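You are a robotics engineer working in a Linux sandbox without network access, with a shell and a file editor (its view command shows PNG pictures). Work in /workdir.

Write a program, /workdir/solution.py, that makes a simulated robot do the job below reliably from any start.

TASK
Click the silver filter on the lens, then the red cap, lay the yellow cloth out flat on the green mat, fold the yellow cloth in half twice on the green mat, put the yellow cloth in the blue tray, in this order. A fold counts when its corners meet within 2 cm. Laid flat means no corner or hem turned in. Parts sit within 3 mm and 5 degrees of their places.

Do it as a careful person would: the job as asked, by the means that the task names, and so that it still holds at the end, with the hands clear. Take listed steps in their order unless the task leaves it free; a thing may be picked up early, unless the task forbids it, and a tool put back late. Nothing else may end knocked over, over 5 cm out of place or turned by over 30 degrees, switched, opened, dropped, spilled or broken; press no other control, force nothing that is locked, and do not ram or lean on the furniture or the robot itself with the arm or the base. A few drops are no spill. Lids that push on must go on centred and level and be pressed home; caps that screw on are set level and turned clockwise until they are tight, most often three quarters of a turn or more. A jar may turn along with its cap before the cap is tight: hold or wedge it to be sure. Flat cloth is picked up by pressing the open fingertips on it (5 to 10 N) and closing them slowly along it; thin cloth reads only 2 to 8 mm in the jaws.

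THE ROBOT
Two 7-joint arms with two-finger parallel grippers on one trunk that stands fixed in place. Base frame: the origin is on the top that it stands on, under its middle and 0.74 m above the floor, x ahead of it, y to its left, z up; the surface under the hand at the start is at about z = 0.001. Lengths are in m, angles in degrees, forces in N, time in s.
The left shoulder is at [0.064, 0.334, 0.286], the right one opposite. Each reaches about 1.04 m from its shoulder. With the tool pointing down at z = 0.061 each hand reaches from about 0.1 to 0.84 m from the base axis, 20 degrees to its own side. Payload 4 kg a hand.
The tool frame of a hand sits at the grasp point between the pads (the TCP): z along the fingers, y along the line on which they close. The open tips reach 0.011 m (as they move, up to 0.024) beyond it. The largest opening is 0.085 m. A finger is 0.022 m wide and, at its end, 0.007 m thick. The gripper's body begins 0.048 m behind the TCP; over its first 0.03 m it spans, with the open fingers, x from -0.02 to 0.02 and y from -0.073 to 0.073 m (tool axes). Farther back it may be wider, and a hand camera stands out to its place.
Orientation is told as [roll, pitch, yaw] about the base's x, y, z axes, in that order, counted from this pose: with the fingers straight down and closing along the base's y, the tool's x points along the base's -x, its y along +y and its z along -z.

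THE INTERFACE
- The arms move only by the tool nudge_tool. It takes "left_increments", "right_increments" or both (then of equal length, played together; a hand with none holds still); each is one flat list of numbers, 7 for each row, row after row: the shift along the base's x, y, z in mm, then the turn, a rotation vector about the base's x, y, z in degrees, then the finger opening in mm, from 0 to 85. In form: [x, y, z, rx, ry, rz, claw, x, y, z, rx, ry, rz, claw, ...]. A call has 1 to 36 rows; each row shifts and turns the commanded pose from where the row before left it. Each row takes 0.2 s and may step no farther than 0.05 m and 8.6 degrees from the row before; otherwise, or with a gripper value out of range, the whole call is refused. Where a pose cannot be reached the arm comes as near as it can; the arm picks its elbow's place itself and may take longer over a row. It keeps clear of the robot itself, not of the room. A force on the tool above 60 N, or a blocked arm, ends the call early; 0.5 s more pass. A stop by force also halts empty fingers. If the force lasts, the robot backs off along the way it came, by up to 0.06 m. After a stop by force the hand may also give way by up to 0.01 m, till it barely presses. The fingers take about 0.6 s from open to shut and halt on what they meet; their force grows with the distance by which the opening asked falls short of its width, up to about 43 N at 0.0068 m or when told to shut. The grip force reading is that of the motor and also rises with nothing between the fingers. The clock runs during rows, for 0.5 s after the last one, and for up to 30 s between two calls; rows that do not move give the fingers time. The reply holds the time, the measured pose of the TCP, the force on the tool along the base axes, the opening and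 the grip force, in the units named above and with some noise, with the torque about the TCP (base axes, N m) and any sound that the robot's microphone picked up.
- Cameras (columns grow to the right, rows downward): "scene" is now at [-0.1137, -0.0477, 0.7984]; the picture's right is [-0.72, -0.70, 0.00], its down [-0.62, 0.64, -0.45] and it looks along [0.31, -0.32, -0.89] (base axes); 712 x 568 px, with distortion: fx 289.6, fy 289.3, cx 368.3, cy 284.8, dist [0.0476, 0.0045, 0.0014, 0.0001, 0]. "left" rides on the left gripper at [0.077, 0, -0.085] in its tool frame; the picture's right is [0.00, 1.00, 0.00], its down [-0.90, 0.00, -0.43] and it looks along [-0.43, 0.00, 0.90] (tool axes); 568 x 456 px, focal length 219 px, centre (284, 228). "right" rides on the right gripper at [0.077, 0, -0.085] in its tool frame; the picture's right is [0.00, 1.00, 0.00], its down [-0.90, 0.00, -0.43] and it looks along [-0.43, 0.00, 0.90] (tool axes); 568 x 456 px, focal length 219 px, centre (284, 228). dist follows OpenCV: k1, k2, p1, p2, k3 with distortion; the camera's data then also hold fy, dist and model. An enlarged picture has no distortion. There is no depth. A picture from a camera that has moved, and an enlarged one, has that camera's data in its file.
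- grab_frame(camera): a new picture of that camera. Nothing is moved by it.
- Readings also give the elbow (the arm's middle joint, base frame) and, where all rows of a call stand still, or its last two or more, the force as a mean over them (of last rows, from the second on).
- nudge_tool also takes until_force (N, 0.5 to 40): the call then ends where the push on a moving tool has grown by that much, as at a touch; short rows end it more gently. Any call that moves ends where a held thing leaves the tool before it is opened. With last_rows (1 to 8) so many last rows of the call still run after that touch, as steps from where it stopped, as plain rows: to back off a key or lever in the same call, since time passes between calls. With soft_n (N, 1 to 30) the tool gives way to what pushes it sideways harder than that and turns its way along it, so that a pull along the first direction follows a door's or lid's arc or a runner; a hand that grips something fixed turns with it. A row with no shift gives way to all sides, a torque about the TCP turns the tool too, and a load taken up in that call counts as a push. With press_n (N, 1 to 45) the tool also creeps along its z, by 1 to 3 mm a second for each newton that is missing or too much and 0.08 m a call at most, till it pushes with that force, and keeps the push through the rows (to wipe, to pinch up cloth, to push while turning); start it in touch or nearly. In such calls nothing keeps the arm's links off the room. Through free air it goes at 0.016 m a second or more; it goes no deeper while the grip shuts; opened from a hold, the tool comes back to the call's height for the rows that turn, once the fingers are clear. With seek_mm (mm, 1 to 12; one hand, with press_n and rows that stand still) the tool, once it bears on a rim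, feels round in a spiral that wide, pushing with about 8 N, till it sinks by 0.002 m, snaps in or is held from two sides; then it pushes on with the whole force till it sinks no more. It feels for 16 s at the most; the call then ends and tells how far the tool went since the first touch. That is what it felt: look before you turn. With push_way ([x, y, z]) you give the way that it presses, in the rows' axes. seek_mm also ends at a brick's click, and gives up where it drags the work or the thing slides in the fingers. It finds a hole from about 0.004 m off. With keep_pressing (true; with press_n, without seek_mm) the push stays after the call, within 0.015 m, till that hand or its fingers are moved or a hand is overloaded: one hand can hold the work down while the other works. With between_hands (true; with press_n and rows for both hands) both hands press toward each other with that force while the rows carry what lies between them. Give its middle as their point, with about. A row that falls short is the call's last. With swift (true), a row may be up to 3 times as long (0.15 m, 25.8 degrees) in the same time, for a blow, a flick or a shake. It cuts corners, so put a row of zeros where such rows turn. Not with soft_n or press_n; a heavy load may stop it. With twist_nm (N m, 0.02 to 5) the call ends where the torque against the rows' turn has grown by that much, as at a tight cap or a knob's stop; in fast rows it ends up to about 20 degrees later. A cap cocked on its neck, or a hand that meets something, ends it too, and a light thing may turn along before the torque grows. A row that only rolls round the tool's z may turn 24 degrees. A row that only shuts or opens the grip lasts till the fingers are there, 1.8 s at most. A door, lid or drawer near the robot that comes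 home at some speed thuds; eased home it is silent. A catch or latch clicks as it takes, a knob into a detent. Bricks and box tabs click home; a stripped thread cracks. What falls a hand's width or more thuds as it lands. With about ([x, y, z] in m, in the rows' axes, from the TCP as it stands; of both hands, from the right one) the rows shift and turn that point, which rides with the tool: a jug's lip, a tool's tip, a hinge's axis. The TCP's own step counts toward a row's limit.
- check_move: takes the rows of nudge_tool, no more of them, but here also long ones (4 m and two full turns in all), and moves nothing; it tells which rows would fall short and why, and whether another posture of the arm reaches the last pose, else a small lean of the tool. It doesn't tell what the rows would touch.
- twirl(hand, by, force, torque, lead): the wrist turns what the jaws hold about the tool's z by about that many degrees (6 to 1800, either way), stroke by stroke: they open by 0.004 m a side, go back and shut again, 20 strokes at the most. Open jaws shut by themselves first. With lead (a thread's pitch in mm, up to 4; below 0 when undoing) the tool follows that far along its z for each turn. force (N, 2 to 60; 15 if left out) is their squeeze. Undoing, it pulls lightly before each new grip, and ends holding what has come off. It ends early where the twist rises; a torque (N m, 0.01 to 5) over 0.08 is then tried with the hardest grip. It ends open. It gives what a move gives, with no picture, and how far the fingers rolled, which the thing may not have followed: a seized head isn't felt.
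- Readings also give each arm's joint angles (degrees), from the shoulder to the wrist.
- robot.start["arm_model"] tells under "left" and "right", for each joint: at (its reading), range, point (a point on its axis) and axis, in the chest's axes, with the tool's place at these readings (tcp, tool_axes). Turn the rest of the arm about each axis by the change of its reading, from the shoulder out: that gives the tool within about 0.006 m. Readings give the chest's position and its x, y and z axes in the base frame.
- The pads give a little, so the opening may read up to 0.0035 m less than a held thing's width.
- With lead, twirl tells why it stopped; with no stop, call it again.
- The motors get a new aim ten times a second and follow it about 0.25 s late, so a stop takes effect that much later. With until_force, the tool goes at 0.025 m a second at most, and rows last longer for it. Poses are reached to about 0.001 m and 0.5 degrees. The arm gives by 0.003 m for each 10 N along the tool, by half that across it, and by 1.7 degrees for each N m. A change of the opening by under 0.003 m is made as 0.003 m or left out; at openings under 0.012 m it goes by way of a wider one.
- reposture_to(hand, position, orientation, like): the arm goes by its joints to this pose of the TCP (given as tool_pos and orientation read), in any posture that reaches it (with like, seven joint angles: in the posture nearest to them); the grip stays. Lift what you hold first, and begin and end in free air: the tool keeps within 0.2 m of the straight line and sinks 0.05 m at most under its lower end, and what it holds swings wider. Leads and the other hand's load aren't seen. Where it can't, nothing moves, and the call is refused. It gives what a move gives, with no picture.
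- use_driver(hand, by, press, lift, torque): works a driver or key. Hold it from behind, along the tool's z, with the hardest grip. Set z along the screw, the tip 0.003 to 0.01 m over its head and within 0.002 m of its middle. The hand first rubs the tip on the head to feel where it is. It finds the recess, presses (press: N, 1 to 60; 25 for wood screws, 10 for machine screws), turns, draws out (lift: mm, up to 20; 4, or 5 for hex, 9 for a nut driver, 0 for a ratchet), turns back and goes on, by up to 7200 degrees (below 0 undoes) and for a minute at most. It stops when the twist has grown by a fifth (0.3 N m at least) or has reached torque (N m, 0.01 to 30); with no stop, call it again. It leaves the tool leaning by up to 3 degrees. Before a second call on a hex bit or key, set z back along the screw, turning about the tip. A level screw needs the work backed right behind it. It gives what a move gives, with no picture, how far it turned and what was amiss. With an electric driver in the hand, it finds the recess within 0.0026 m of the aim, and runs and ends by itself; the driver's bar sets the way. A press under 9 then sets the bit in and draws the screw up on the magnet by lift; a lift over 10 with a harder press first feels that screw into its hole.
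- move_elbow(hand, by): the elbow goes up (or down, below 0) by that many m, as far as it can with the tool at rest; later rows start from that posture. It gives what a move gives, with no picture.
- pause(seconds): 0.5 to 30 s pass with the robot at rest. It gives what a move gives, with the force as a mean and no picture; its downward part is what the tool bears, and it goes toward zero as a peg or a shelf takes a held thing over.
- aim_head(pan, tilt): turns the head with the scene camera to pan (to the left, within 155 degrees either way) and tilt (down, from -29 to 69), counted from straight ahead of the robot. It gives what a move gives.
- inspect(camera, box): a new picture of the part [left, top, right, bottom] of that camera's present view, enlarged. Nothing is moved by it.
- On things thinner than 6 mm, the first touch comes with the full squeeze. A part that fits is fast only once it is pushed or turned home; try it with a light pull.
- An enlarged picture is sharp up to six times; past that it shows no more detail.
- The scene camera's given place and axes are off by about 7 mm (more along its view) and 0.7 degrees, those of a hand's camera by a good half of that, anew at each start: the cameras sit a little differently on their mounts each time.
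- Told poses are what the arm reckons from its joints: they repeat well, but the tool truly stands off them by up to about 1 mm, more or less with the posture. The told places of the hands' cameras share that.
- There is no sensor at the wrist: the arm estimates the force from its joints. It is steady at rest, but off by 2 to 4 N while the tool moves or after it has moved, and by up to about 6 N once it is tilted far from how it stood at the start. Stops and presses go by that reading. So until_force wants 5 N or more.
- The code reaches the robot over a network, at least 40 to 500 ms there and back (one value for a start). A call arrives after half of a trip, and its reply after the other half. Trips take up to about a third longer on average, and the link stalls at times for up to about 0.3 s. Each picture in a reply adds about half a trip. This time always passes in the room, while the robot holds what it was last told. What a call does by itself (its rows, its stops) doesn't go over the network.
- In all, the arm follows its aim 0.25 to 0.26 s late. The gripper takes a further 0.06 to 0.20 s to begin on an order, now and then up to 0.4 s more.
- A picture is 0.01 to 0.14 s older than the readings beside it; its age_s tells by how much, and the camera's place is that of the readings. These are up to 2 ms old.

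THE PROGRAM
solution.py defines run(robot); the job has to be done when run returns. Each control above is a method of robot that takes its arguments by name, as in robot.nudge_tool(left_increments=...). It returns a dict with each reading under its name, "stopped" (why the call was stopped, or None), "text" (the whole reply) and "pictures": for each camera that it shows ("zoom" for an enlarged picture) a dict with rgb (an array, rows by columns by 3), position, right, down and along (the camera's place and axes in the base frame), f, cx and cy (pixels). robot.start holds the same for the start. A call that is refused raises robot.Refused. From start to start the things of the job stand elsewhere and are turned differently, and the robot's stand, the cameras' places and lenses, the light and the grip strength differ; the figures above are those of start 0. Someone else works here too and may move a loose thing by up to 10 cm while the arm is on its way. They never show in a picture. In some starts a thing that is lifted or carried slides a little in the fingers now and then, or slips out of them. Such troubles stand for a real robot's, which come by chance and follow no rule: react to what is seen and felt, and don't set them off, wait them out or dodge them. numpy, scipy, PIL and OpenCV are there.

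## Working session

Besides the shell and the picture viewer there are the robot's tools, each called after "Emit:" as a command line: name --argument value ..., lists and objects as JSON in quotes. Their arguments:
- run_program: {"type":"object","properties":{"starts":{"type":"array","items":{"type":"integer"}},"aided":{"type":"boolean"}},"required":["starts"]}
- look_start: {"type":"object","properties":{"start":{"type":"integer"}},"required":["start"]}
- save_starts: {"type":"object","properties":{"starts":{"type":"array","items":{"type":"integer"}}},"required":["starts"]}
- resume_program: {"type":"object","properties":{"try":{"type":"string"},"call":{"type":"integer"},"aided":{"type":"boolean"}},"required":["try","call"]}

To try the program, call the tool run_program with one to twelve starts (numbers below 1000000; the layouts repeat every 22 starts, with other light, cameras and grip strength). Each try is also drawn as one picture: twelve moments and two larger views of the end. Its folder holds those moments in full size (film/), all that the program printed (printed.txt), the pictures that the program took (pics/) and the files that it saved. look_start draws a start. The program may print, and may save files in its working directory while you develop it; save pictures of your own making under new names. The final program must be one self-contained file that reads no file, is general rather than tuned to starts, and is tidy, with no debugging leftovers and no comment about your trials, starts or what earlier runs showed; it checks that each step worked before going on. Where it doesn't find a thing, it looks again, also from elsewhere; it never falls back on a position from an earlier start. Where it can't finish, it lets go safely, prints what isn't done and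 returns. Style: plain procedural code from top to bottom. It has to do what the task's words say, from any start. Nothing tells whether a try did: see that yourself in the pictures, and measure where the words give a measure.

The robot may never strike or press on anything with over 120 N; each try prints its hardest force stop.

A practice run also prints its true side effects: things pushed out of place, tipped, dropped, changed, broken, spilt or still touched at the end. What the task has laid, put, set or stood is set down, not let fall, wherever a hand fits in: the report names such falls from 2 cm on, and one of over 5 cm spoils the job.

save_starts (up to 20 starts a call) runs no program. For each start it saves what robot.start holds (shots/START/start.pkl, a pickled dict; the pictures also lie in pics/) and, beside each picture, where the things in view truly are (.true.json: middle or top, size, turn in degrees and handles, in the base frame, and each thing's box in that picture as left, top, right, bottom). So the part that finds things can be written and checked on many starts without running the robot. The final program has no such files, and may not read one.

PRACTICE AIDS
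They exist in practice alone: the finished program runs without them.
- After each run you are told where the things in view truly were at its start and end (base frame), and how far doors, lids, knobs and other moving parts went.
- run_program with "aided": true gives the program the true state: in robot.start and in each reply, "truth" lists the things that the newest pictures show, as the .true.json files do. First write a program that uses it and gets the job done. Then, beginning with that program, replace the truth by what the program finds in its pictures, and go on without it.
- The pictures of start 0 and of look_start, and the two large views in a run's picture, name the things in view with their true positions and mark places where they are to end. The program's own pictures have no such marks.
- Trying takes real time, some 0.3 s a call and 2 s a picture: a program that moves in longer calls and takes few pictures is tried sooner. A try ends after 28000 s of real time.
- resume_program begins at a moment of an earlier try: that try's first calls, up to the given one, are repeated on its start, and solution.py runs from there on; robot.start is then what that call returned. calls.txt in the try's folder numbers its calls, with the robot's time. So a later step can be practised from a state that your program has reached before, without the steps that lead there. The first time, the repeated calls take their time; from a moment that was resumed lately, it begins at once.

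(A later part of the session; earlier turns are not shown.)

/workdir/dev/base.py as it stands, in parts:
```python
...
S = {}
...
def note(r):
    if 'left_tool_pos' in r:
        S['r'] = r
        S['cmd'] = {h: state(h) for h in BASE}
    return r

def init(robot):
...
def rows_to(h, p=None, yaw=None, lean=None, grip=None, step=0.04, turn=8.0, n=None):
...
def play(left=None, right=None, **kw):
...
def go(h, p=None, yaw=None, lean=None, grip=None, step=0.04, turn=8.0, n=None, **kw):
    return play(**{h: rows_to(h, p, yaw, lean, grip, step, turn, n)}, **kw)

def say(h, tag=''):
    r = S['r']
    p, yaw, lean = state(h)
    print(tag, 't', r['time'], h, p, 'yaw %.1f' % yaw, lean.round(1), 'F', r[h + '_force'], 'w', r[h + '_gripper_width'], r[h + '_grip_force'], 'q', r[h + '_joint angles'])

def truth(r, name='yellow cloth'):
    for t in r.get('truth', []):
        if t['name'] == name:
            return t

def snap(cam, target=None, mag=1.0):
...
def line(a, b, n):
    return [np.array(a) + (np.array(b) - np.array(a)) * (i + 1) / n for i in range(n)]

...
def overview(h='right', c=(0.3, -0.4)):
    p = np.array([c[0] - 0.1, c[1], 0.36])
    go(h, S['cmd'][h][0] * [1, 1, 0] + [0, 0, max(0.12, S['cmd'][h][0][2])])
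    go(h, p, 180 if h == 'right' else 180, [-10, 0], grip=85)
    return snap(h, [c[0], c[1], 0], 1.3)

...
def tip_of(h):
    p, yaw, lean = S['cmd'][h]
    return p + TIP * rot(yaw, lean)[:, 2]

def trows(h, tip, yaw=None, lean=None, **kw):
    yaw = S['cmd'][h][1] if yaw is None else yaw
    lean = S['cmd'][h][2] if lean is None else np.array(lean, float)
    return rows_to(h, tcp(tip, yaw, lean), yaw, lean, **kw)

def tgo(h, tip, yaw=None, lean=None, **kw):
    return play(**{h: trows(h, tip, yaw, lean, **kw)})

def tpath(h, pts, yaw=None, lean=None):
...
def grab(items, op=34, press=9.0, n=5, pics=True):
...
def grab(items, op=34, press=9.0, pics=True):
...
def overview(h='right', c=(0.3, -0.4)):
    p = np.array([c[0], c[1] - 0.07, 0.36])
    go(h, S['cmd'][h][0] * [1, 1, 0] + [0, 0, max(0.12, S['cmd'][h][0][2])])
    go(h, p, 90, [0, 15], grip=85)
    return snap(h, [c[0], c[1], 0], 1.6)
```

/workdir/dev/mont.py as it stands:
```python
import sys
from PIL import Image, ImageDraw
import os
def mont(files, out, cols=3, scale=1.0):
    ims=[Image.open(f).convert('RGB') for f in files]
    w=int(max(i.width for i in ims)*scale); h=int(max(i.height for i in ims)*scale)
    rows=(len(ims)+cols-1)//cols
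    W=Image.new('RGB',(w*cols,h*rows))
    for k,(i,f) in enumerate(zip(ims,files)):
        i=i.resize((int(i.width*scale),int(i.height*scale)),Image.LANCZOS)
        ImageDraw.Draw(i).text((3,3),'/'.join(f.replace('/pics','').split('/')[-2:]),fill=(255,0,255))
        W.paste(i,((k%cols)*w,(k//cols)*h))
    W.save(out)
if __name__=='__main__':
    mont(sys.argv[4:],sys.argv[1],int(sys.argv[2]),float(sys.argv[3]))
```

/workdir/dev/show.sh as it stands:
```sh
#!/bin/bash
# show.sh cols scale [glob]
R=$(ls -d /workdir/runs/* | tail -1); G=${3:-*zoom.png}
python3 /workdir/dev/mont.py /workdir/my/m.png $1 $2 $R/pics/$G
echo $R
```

View /workdir/my/m.png

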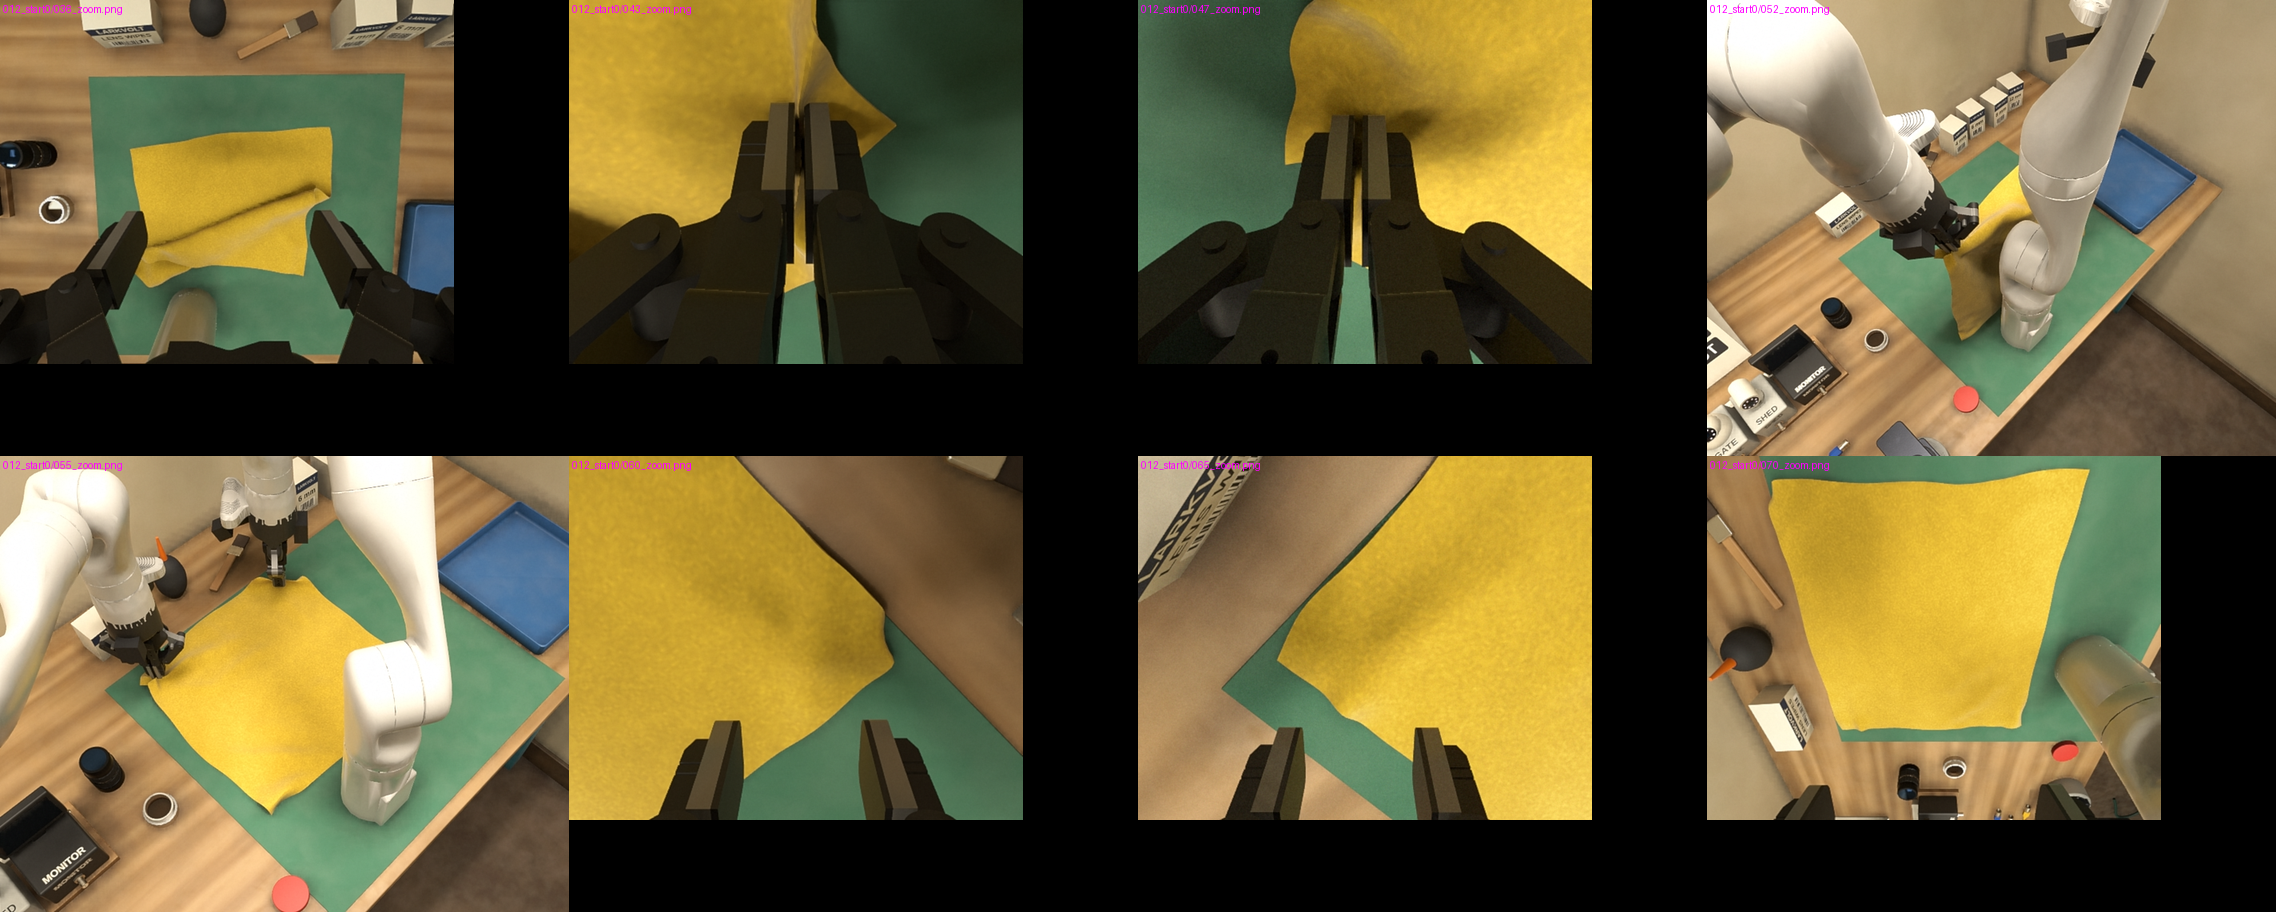

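```bash
cd /workdir; cat > dev/e7.py <<'EOF'
def run(robot):
    init(robot)
    C = np.array(truth(robot.grab_frame(camera='right'))['own_corners'])[:, :2]
    ml, mr = (C[2] + C[3]) / 2, (C[0] + C[1]) / 2
    u = (ml - mr) / np.linalg.norm(ml - mr)
    a = np.degrees(np.arctan2(u[1], u[0]))
    grab({'right': (mr + 0.016 * u, a, None), 'left': (ml - 0.016 * u, a, None)})
    pr, pl = tip_of('right'), tip_of('left')
    up = np.array([0, 0, 0.17])
    play(right=tpath('right', line(pr, pr + up, 14), None, [0, 0]), left=tpath('left', line(pl, pl + up, 14), None, [0, 0]))
    say('left'); say('right')
    snap('scene', [0.3, -0.37, 0.1], 2.5)
    snap('left')
    e = np.array([-0.05, 0, 0.0])
    f = np.array([0.13, 0, 0.012])
    play(right=tpath('right', line(pr + up, pr + up + e, 4) + line(pr + up + e, pr + f, 16), None, [0, 0]), left=tpath('left', line(pl + up, pl + up + e, 4) + line(pl + up + e, pl + f, 16), None, [0, 0]))
    snap('scene', [0.3, -0.37, 0.0], 2.5)
    play(right=rows_to('right', grip=20) * 3, left=rows_to('left', grip=20) * 3)
    play(right=trows('right', pr + f + [0, 0, 0.08], step=0.02), left=trows('left', pl + f + [0, 0, 0.08], step=0.02))
    snap('right', pr + f, 2); snap('left', pl + f, 2)
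    go('left', [0.3, 0, 0.25])
    overview(c=(0.33, -0.37))
EOF
sed -i 's/p = np.array(\[c\[0\], c\[1\] - 0.07, 0.36\])/p = np.array([c[0], c[1] + 0.04, 0.36])/; s/go(h, p, 90, \[0, 15\], grip=85)/go(h, p, 90, [0, -20], grip=85)/' dev/base.py
cat dev/base.py dev/e7.py > solution.py
```

```text
(no output)
```

Emit:
resume_program --try "runs/012_start0" --call 53 --aided true

```text
start 0: the program ran to its end; ended at 144 s after 23 calls; force stops 0; side effects: none; picture: runs/013_start0/film.png
truly, at the start (base frame, m): zoom lens middle [0.356, -0.072, 0.033], turned 12.0 degrees; silver filter middle [0.258, -0.094, 0.011], turned -125.0 degrees; red cap middle [0.036, -0.14, 0.008], turned 4.0 degrees; yellow cloth middle [0.236, -0.431, 0.012], its own corners [[0.076, -0.447, 0.014], [0.157, -0.63, 0.003], [0.346, -0.377, 0.003], [0.374, -0.277, 0.01]], 43% lying open; green mat top [0.228, -0.43, 0.002], turned 90.0 degrees; lens tray top [0.14, -0.83, 0.004], turned -93.0 degrees; dust blower middle [0.568, -0.37, 0.063], turned 90.0 degrees; white stock carton middle [0.558, -0.6, 0.038], turned -84.0 degrees; dusting brush middle [0.548, -0.481, 0.004], turned -65.0 degrees; white stock carton middle [0.57, -0.678, 0.038], turned -93.0 degrees; white stock carton middle [0.563, -0.24, 0.03], turned -86.0 degrees; white stock carton middle [0.558, -0.756, 0.038], turned -88.0 degrees
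truly, at the end (base frame, m): zoom lens middle [0.356, -0.072, 0.033], turned 12.0 degrees; silver filter middle [0.258, -0.094, 0.011], turned -125.0 degrees; red cap middle [0.036, -0.14, 0.008], turned 4.0 degrees; yellow cloth middle [0.364, -0.378, 0.006], its own corners [[0.296, -0.571, 0.012], [0.307, -0.534, 0.003], [0.287, -0.193, 0.003], [0.283, -0.217, 0.017]], 48% lying open; green mat top [0.228, -0.43, 0.002], turned 90.0 degrees; lens tray top [0.14, -0.83, 0.004], turned -93.0 degrees; blue patch plug middle [0.138, 0.095, 0.008], turned -25.0 degrees; green patch plug middle [0.103, 0.12, 0.008], turned -25.0 degrees; yellow patch plug middle [0.068, 0.075, 0.008], turned -25.0 degrees; white patch plug middle [0.033, 0.13, 0.008], turned -25.0 degrees; red patch plug middle [-0.002, 0.085, 0.008], turned -25.0 degrees; dust blower middle [0.568, -0.37, 0.063], turned 90.0 degrees; white stock carton middle [0.563, -0.24, 0.03], turned -86.0 degrees; wiring chart middle [0.517, 0.315, 0.133], turned -90.0 degrees; dusting brush middle [0.548, -0.481, 0.004], turned -65.0 degrees
pinch t 112.9 right [ 0.3063 -0.532   0.0279] yaw 89.0 [-0.  -0.4] F [-4.8, -0.9, 8.0] w 0.0071 30.7 q [-35.2, 32.8, 5.5, 130.9, -9.6, 16.3, -41.9]
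   M [-0.06, -0.59, 0.16]
   cloth [[0.164, -0.574, 0.009], [0.473, -0.537, 0.003], [0.479, -0.194, 0.003], [0.131, -0.221, 0.005]] 0.96 top 0.017
pinch t 123.0 left [ 0.309  -0.2171  0.0276] yaw 89.8 [ 0.2 -0.2] F [-0.6, 1.1, 8.5] w 0.0027 12.1 q [71.1, 55.7, 11.5, 71.3, -11.7, 53.9, 32.5]
   M [-0.12, 0.0, -0.1]
   cloth [[0.164, -0.573, 0.009], [0.473, -0.538, 0.003], [0.468, -0.192, 0.003], [0.145, -0.217, 0.004]] 0.92 top 0.021
 t 127.6 left [ 0.3086 -0.2152  0.1892] yaw 89.9 [0.  0.1] F [-0.8, -0.7, -0.6] w 0.0024 11.6 q [71.4, 45.0, 13.2, 61.1, -9.5, 74.9, 30.6]
 t 127.6 right [ 0.3057 -0.5318  0.1975] yaw 88.9 [-0.5  0.2] F [-2.0, -1.7, -0.8] w 0.0017 42.3 q [-28.5, 9.8, 12.6, 118.3, -2.4, 52.7, -48.7]
   cloth [[0.317, -0.568, 0.023], [0.362, -0.54, 0.003], [0.337, -0.19, 0.008], [0.328, -0.216, 0.005]] 0.21 top 0.183
   cloth [[0.319, -0.568, 0.023], [0.362, -0.54, 0.003], [0.337, -0.19, 0.008], [0.319, -0.215, 0.004]] 0.21 top 0.183
   cloth [[0.297, -0.572, 0.009], [0.308, -0.534, 0.003], [0.287, -0.193, 0.003], [0.283, -0.217, 0.017]] 0.47 top 0.031
   cloth [[0.296, -0.571, 0.012], [0.307, -0.534, 0.003], [0.287, -0.193, 0.003], [0.283, -0.217, 0.017]] 0.48 top 0.024
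   cloth [[0.296, -0.571, 0.012], [0.307, -0.534, 0.003], [0.287, -0.193, 0.003], [0.283, -0.217, 0.017]] 0.48 top 0.024
   cloth [[0.296, -0.571, 0.012], [0.307, -0.534, 0.003], [0.287, -0.193, 0.003], [0.283, -0.217, 0.017]] 0.48 top 0.024
```

```bash
cd /workdir; dev/show.sh 4 0.8 "0*[mt].png"; tail -2 runs/012*/calls.txt;  tail -2 runs/013*/calls.txt
```

```text
/workdir/runs/013_start0
52 103.2 s nudge_tool
53 103.4 s inspect
75 143.6 s nudge_tool
76 143.7 s inspect
```

View /workdir/my/m.png

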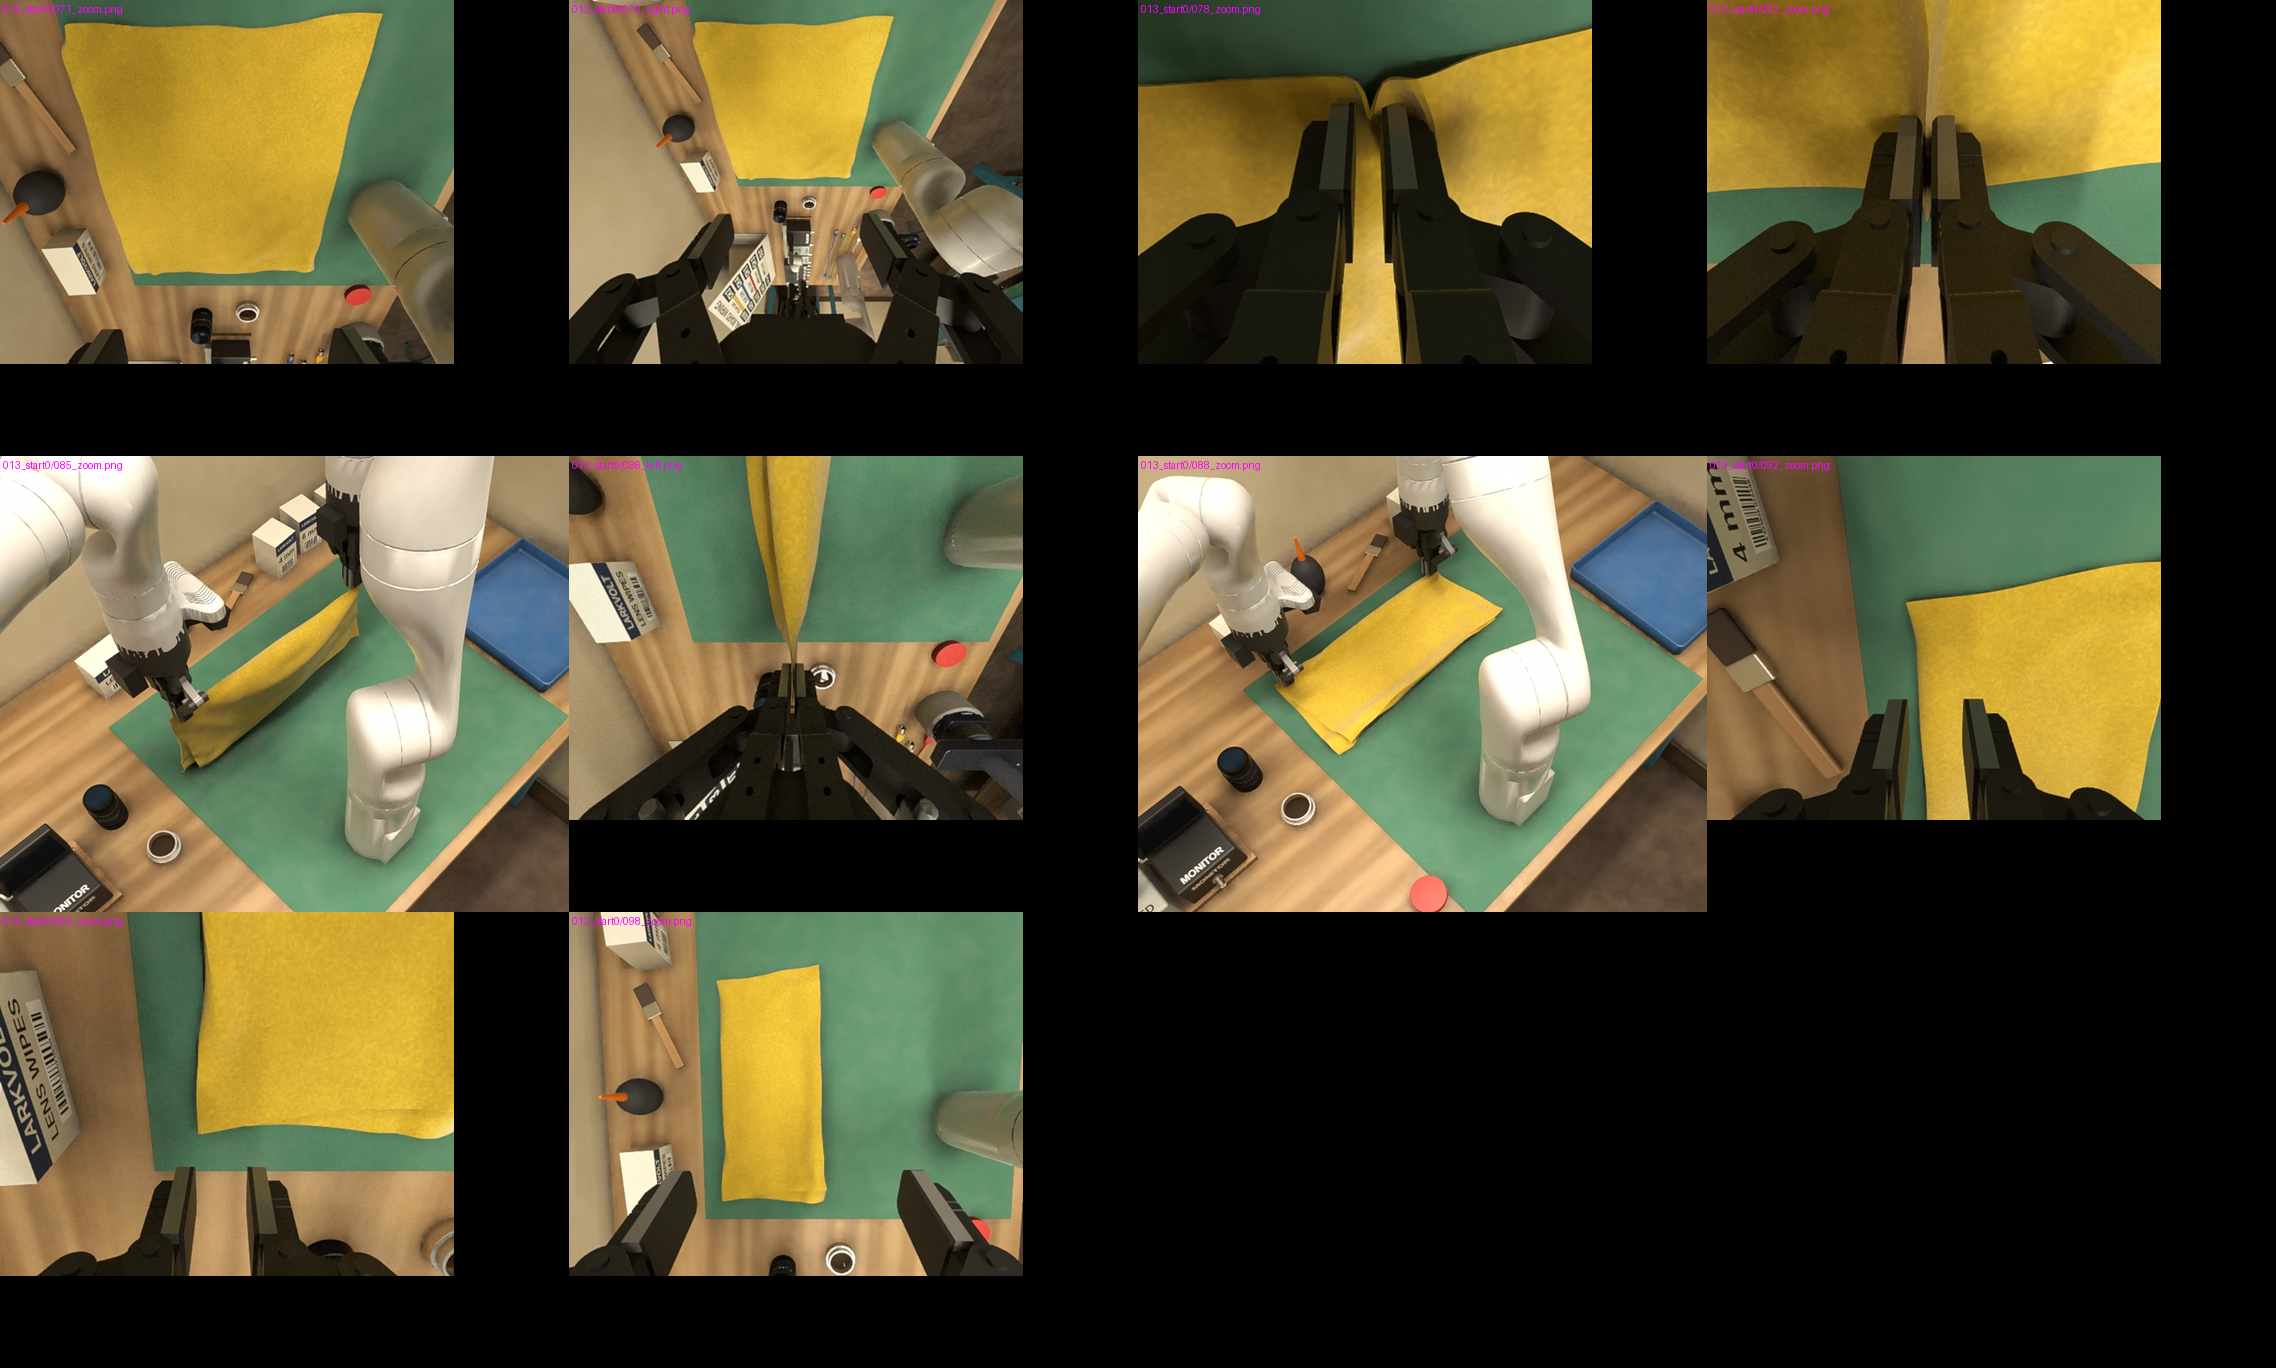

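```bash
cd /workdir; sed -n 54,64p runs/013*/calls.txt; cat > dev/e8.py <<'EOF'
def run(robot):
    init(robot)
    C = np.array(truth(robot.grab_frame(camera='right'))['own_corners'])[:, :2]
    ml, mr = (C[2] + C[3]) / 2, (C[0] + C[1]) / 2
    u = (ml - mr) / np.linalg.norm(ml - mr)
    a = np.degrees(np.arctan2(u[1], u[0]))
    h = 'right'
    xy = mr + 0.016 * u
    tgo(h, [*xy, 0.08], a, [0, 0], grip=34); tgo(h, [*xy, 0.012])
    for i in range(9):
        go(h, S['cmd'][h][0] - [0, 0, 0.0015]); r = note(robot.pause(seconds=0.5)); print('down', r[h + '_tool_pos'], r[h + '_orientation'], r[h + '_force'], r[h + '_moment'])
        if r[h + '_force'][2] > 7: break
    for g in (34, 29, 24, 19, 14, 0, 0):
        r = note(robot.nudge_tool(right_increments=[0] * 6 + [g]))
        print('close', g, r['time'], r[h + '_gripper_width'], r[h + '_grip_force'], r[h + '_tool_pos'], r[h + '_orientation'], r[h + '_force'], r[h + '_moment'])
        snap(h, S['cmd'][h][0] * [1, 1, 0], 2.5)
EOF
cat dev/base.py dev/e8.py > solution.py
```

```text
54 103.7 s grab_frame
55 106.7 s nudge_tool
56 107.9 s nudge_tool
57 109.6 s nudge_tool
58 112.9 s nudge_tool
59 113.1 s inspect
60 115.1 s nudge_tool
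61 123.0 s nudge_tool
62 123.2 s inspect
63 127.6 s nudge_tool
64 127.8 s grab_frame
```

Emit:
resume_program --try "runs/012_start0" --call 53 --aided true

```text
start 0: the program ran to its end; ended at 135 s after 33 calls; force stops 0; side effects: lens cloth is still touched; picture: runs/014_start0/film.png
truly, at the start (base frame, m): zoom lens middle [0.356, -0.072, 0.033], turned 12.0 degrees; silver filter middle [0.258, -0.094, 0.011], turned -125.0 degrees; red cap middle [0.036, -0.14, 0.008], turned 4.0 degrees; yellow cloth middle [0.236, -0.431, 0.012], its own corners [[0.076, -0.447, 0.014], [0.157, -0.63, 0.003], [0.346, -0.377, 0.003], [0.374, -0.277, 0.01]], 43% lying open; green mat top [0.228, -0.43, 0.002], turned 90.0 degrees; lens tray top [0.14, -0.83, 0.004], turned -93.0 degrees; dust blower middle [0.568, -0.37, 0.063], turned 90.0 degrees; white stock carton middle [0.558, -0.6, 0.038], turned -84.0 degrees; dusting brush middle [0.548, -0.481, 0.004], turned -65.0 degrees; white stock carton middle [0.57, -0.678, 0.038], turned -93.0 degrees; white stock carton middle [0.563, -0.24, 0.03], turned -86.0 degrees; white stock carton middle [0.558, -0.756, 0.038], turned -88.0 degrees
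truly, at the end (base frame, m): zoom lens middle [0.356, -0.072, 0.033], turned 12.0 degrees; silver filter middle [0.258, -0.094, 0.011], turned -125.0 degrees; red cap middle [0.036, -0.14, 0.008], turned 4.0 degrees; yellow cloth middle [0.317, -0.378, 0.004], its own corners [[0.164, -0.573, 0.009], [0.474, -0.538, 0.003], [0.479, -0.194, 0.003], [0.131, -0.219, 0.005]], 97% lying open; green mat top [0.228, -0.43, 0.002], turned 90.0 degrees; lens tray top [0.14, -0.83, 0.004], turned -93.0 degrees; dusting brush middle [0.548, -0.481, 0.004], turned -65.0 degrees; white stock carton middle [0.558, -0.6, 0.038], turned -84.0 degrees; white stock carton middle [0.57, -0.678, 0.038], turned -93.0 degrees; blue patch plug middle [0.138, 0.095, 0.008], turned -25.0 degrees; dust blower middle [0.568, -0.37, 0.063], turned 90.0 degrees; green patch plug middle [0.103, 0.12, 0.008], turned -25.0 degrees; white stock carton middle [0.558, -0.756, 0.038], turned -88.0 degrees; blue tray middle [0.14, -0.83, 0.014], turned -93.0 degrees; yellow patch plug middle [0.068, 0.075, 0.008], turned -25.0 degrees; white patch plug middle [0.033, 0.13, 0.008], turned -25.0 degrees
down [0.3057, -0.5321, 0.0355] [0.2, -0.1, 89.3] [-2.0, -0.9, 0.0] [-0.13, -0.31, -0.03]
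down [0.3058, -0.5322, 0.0334] [0.2, -0.1, 89.3] [-2.2, 0.5, 0.8] [-0.31, -0.31, 0.03]
down [0.3058, -0.5322, 0.0323] [0.2, -0.1, 89.3] [-3.3, -0.8, 0.9] [-0.05, -0.44, 0.04]
down [0.306, -0.5322, 0.03] [0.2, -0.1, 89.3] [-3.3, -0.1, 0.2] [-0.18, -0.46, 0.17]
down [0.3059, -0.5324, 0.0291] [0.2, -0.1, 89.3] [-2.4, -0.1, 0.1] [-0.17, -0.3, 0.14]
down [0.3061, -0.5322, 0.0279] [0.2, -0.1, 89.3] [-2.2, -0.5, 1.9] [-0.09, -0.32, 0.13]
down [0.3061, -0.5325, 0.0271] [0.1, 0.0, 89.3] [-2.4, -0.9, 5.7] [-0.07, -0.3, 0.14]
down [0.3062, -0.5325, 0.027] [0.1, 0.0, 89.3] [-3.0, -0.5, 8.1] [-0.04, -0.31, 0.14]
close 34 124.7 0.0343 0.3 [0.3061, -0.5325, 0.027] [0.1, 0.0, 89.3] [-3.1, -0.5, 8.1] [-0.04, -0.31, 0.14]
   cloth [[0.135, -0.557, 0.01], [0.476, -0.538, 0.003], [0.478, -0.193, 0.003], [0.137, -0.205, 0.005]] 0.98 top 0.014
close 29 126.8 0.0279 0.1 [0.3064, -0.5325, 0.0275] [0.0, 0.1, 89.3] [-3.8, 0.7, 9.3] [-0.19, -0.42, 0.1]
   cloth [[0.139, -0.56, 0.009], [0.475, -0.538, 0.003], [0.479, -0.193, 0.003], [0.137, -0.205, 0.005]] 0.98 top 0.014
close 24 128.7 0.0235 3.0 [0.3062, -0.5323, 0.0277] [0.1, 0.0, 89.3] [-2.3, -1.1, 9.2] [-0.1, -0.26, 0.06]
   cloth [[0.141, -0.561, 0.01], [0.474, -0.538, 0.003], [0.479, -0.194, 0.003], [0.136, -0.205, 0.005]] 0.98 top 0.014
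close 19 130.6 0.0187 0.1 [0.3059, -0.532, 0.0278] [0.0, 0.1, 89.2] [-3.1, 1.0, 10.2] [-0.26, -0.35, 0.06]
   cloth [[0.164, -0.572, 0.009], [0.474, -0.538, 0.003], [0.479, -0.194, 0.003], [0.131, -0.219, 0.005]] 0.96 top 0.017
close 14 132.0 0.0119 1.0 [0.306, -0.5322, 0.028] [0.0, 0.1, 89.2] [-3.8, 1.6, 9.8] [-0.33, -0.36, 0.1]
   cloth [[0.164, -0.572, 0.009], [0.474, -0.538, 0.003], [0.479, -0.194, 0.003], [0.131, -0.219, 0.005]] 0.96 top 0.017
close 0 133.6 0.0068 26.1 [0.3067, -0.5321, 0.0281] [0.0, 0.1, 89.3] [-1.9, -0.5, 12.3] [0.02, -0.42, 0.1]
   cloth [[0.164, -0.573, 0.009], [0.474, -0.538, 0.003], [0.479, -0.194, 0.003], [0.131, -0.219, 0.005]] 0.97 top 0.016
close 0 134.8 0.0068 25.8 [0.3066, -0.5321, 0.0282] [-0.1, 0.1, 89.3] [-2.0, -0.6, 12.3] [0.06, -0.42, 0.09]
   cloth [[0.164, -0.573, 0.009], [0.474, -0.538, 0.003], [0.479, -0.194, 0.003], [0.131, -0.219, 0.005]] 0.97 top 0.016
```

```bash
cd /workdir; dev/show.sh 4 0.8; head -12 runs/014*/printed.txt
```

```text
/workdir/runs/014_start0
down [0.3057, -0.5321, 0.0355] [0.2, -0.1, 89.3] [-2.0, -0.9, 0.0] [-0.13, -0.31, -0.03]
down [0.3058, -0.5322, 0.0334] [0.2, -0.1, 89.3] [-2.2, 0.5, 0.8] [-0.31, -0.31, 0.03]
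down [0.3058, -0.5322, 0.0323] [0.2, -0.1, 89.3] [-3.3, -0.8, 0.9] [-0.05, -0.44, 0.04]
down [0.306, -0.5322, 0.03] [0.2, -0.1, 89.3] [-3.3, -0.1, 0.2] [-0.18, -0.46, 0.17]
down [0.3059, -0.5324, 0.0291] [0.2, -0.1, 89.3] [-2.4, -0.1, 0.1] [-0.17, -0.3, 0.14]
down [0.3061, -0.5322, 0.0279] [0.2, -0.1, 89.3] [-2.2, -0.5, 1.9] [-0.09, -0.32, 0.13]
down [0.3061, -0.5325, 0.0271] [0.1, 0.0, 89.3] [-2.4, -0.9, 5.7] [-0.07, -0.3, 0.14]
down [0.3062, -0.5325, 0.027] [0.1, 0.0, 89.3] [-3.0, -0.5, 8.1] [-0.04, -0.31, 0.14]
close 34 124.7 0.0343 0.3 [0.3061, -0.5325, 0.027] [0.1, 0.0, 89.3] [-3.1, -0.5, 8.1] [-0.04, -0.31, 0.14]
   cloth [[0.135, -0.557, 0.01], [0.476, -0.538, 0.003], [0.478, -0.193, 0.003], [0.137, -0.205, 0.005]] 0.98 top 0.014
close 29 126.8 0.0279 0.1 [0.3064, -0.5325, 0.0275] [0.0, 0.1, 89.3] [-3.8, 0.7, 9.3] [-0.19, -0.42, 0.1]
   cloth [[0.139, -0.56, 0.009], [0.475, -0.538, 0.003], [0.479, -0.193, 0.003], [0.137, -0.205, 0.005]] 0.98 top 0.014
```

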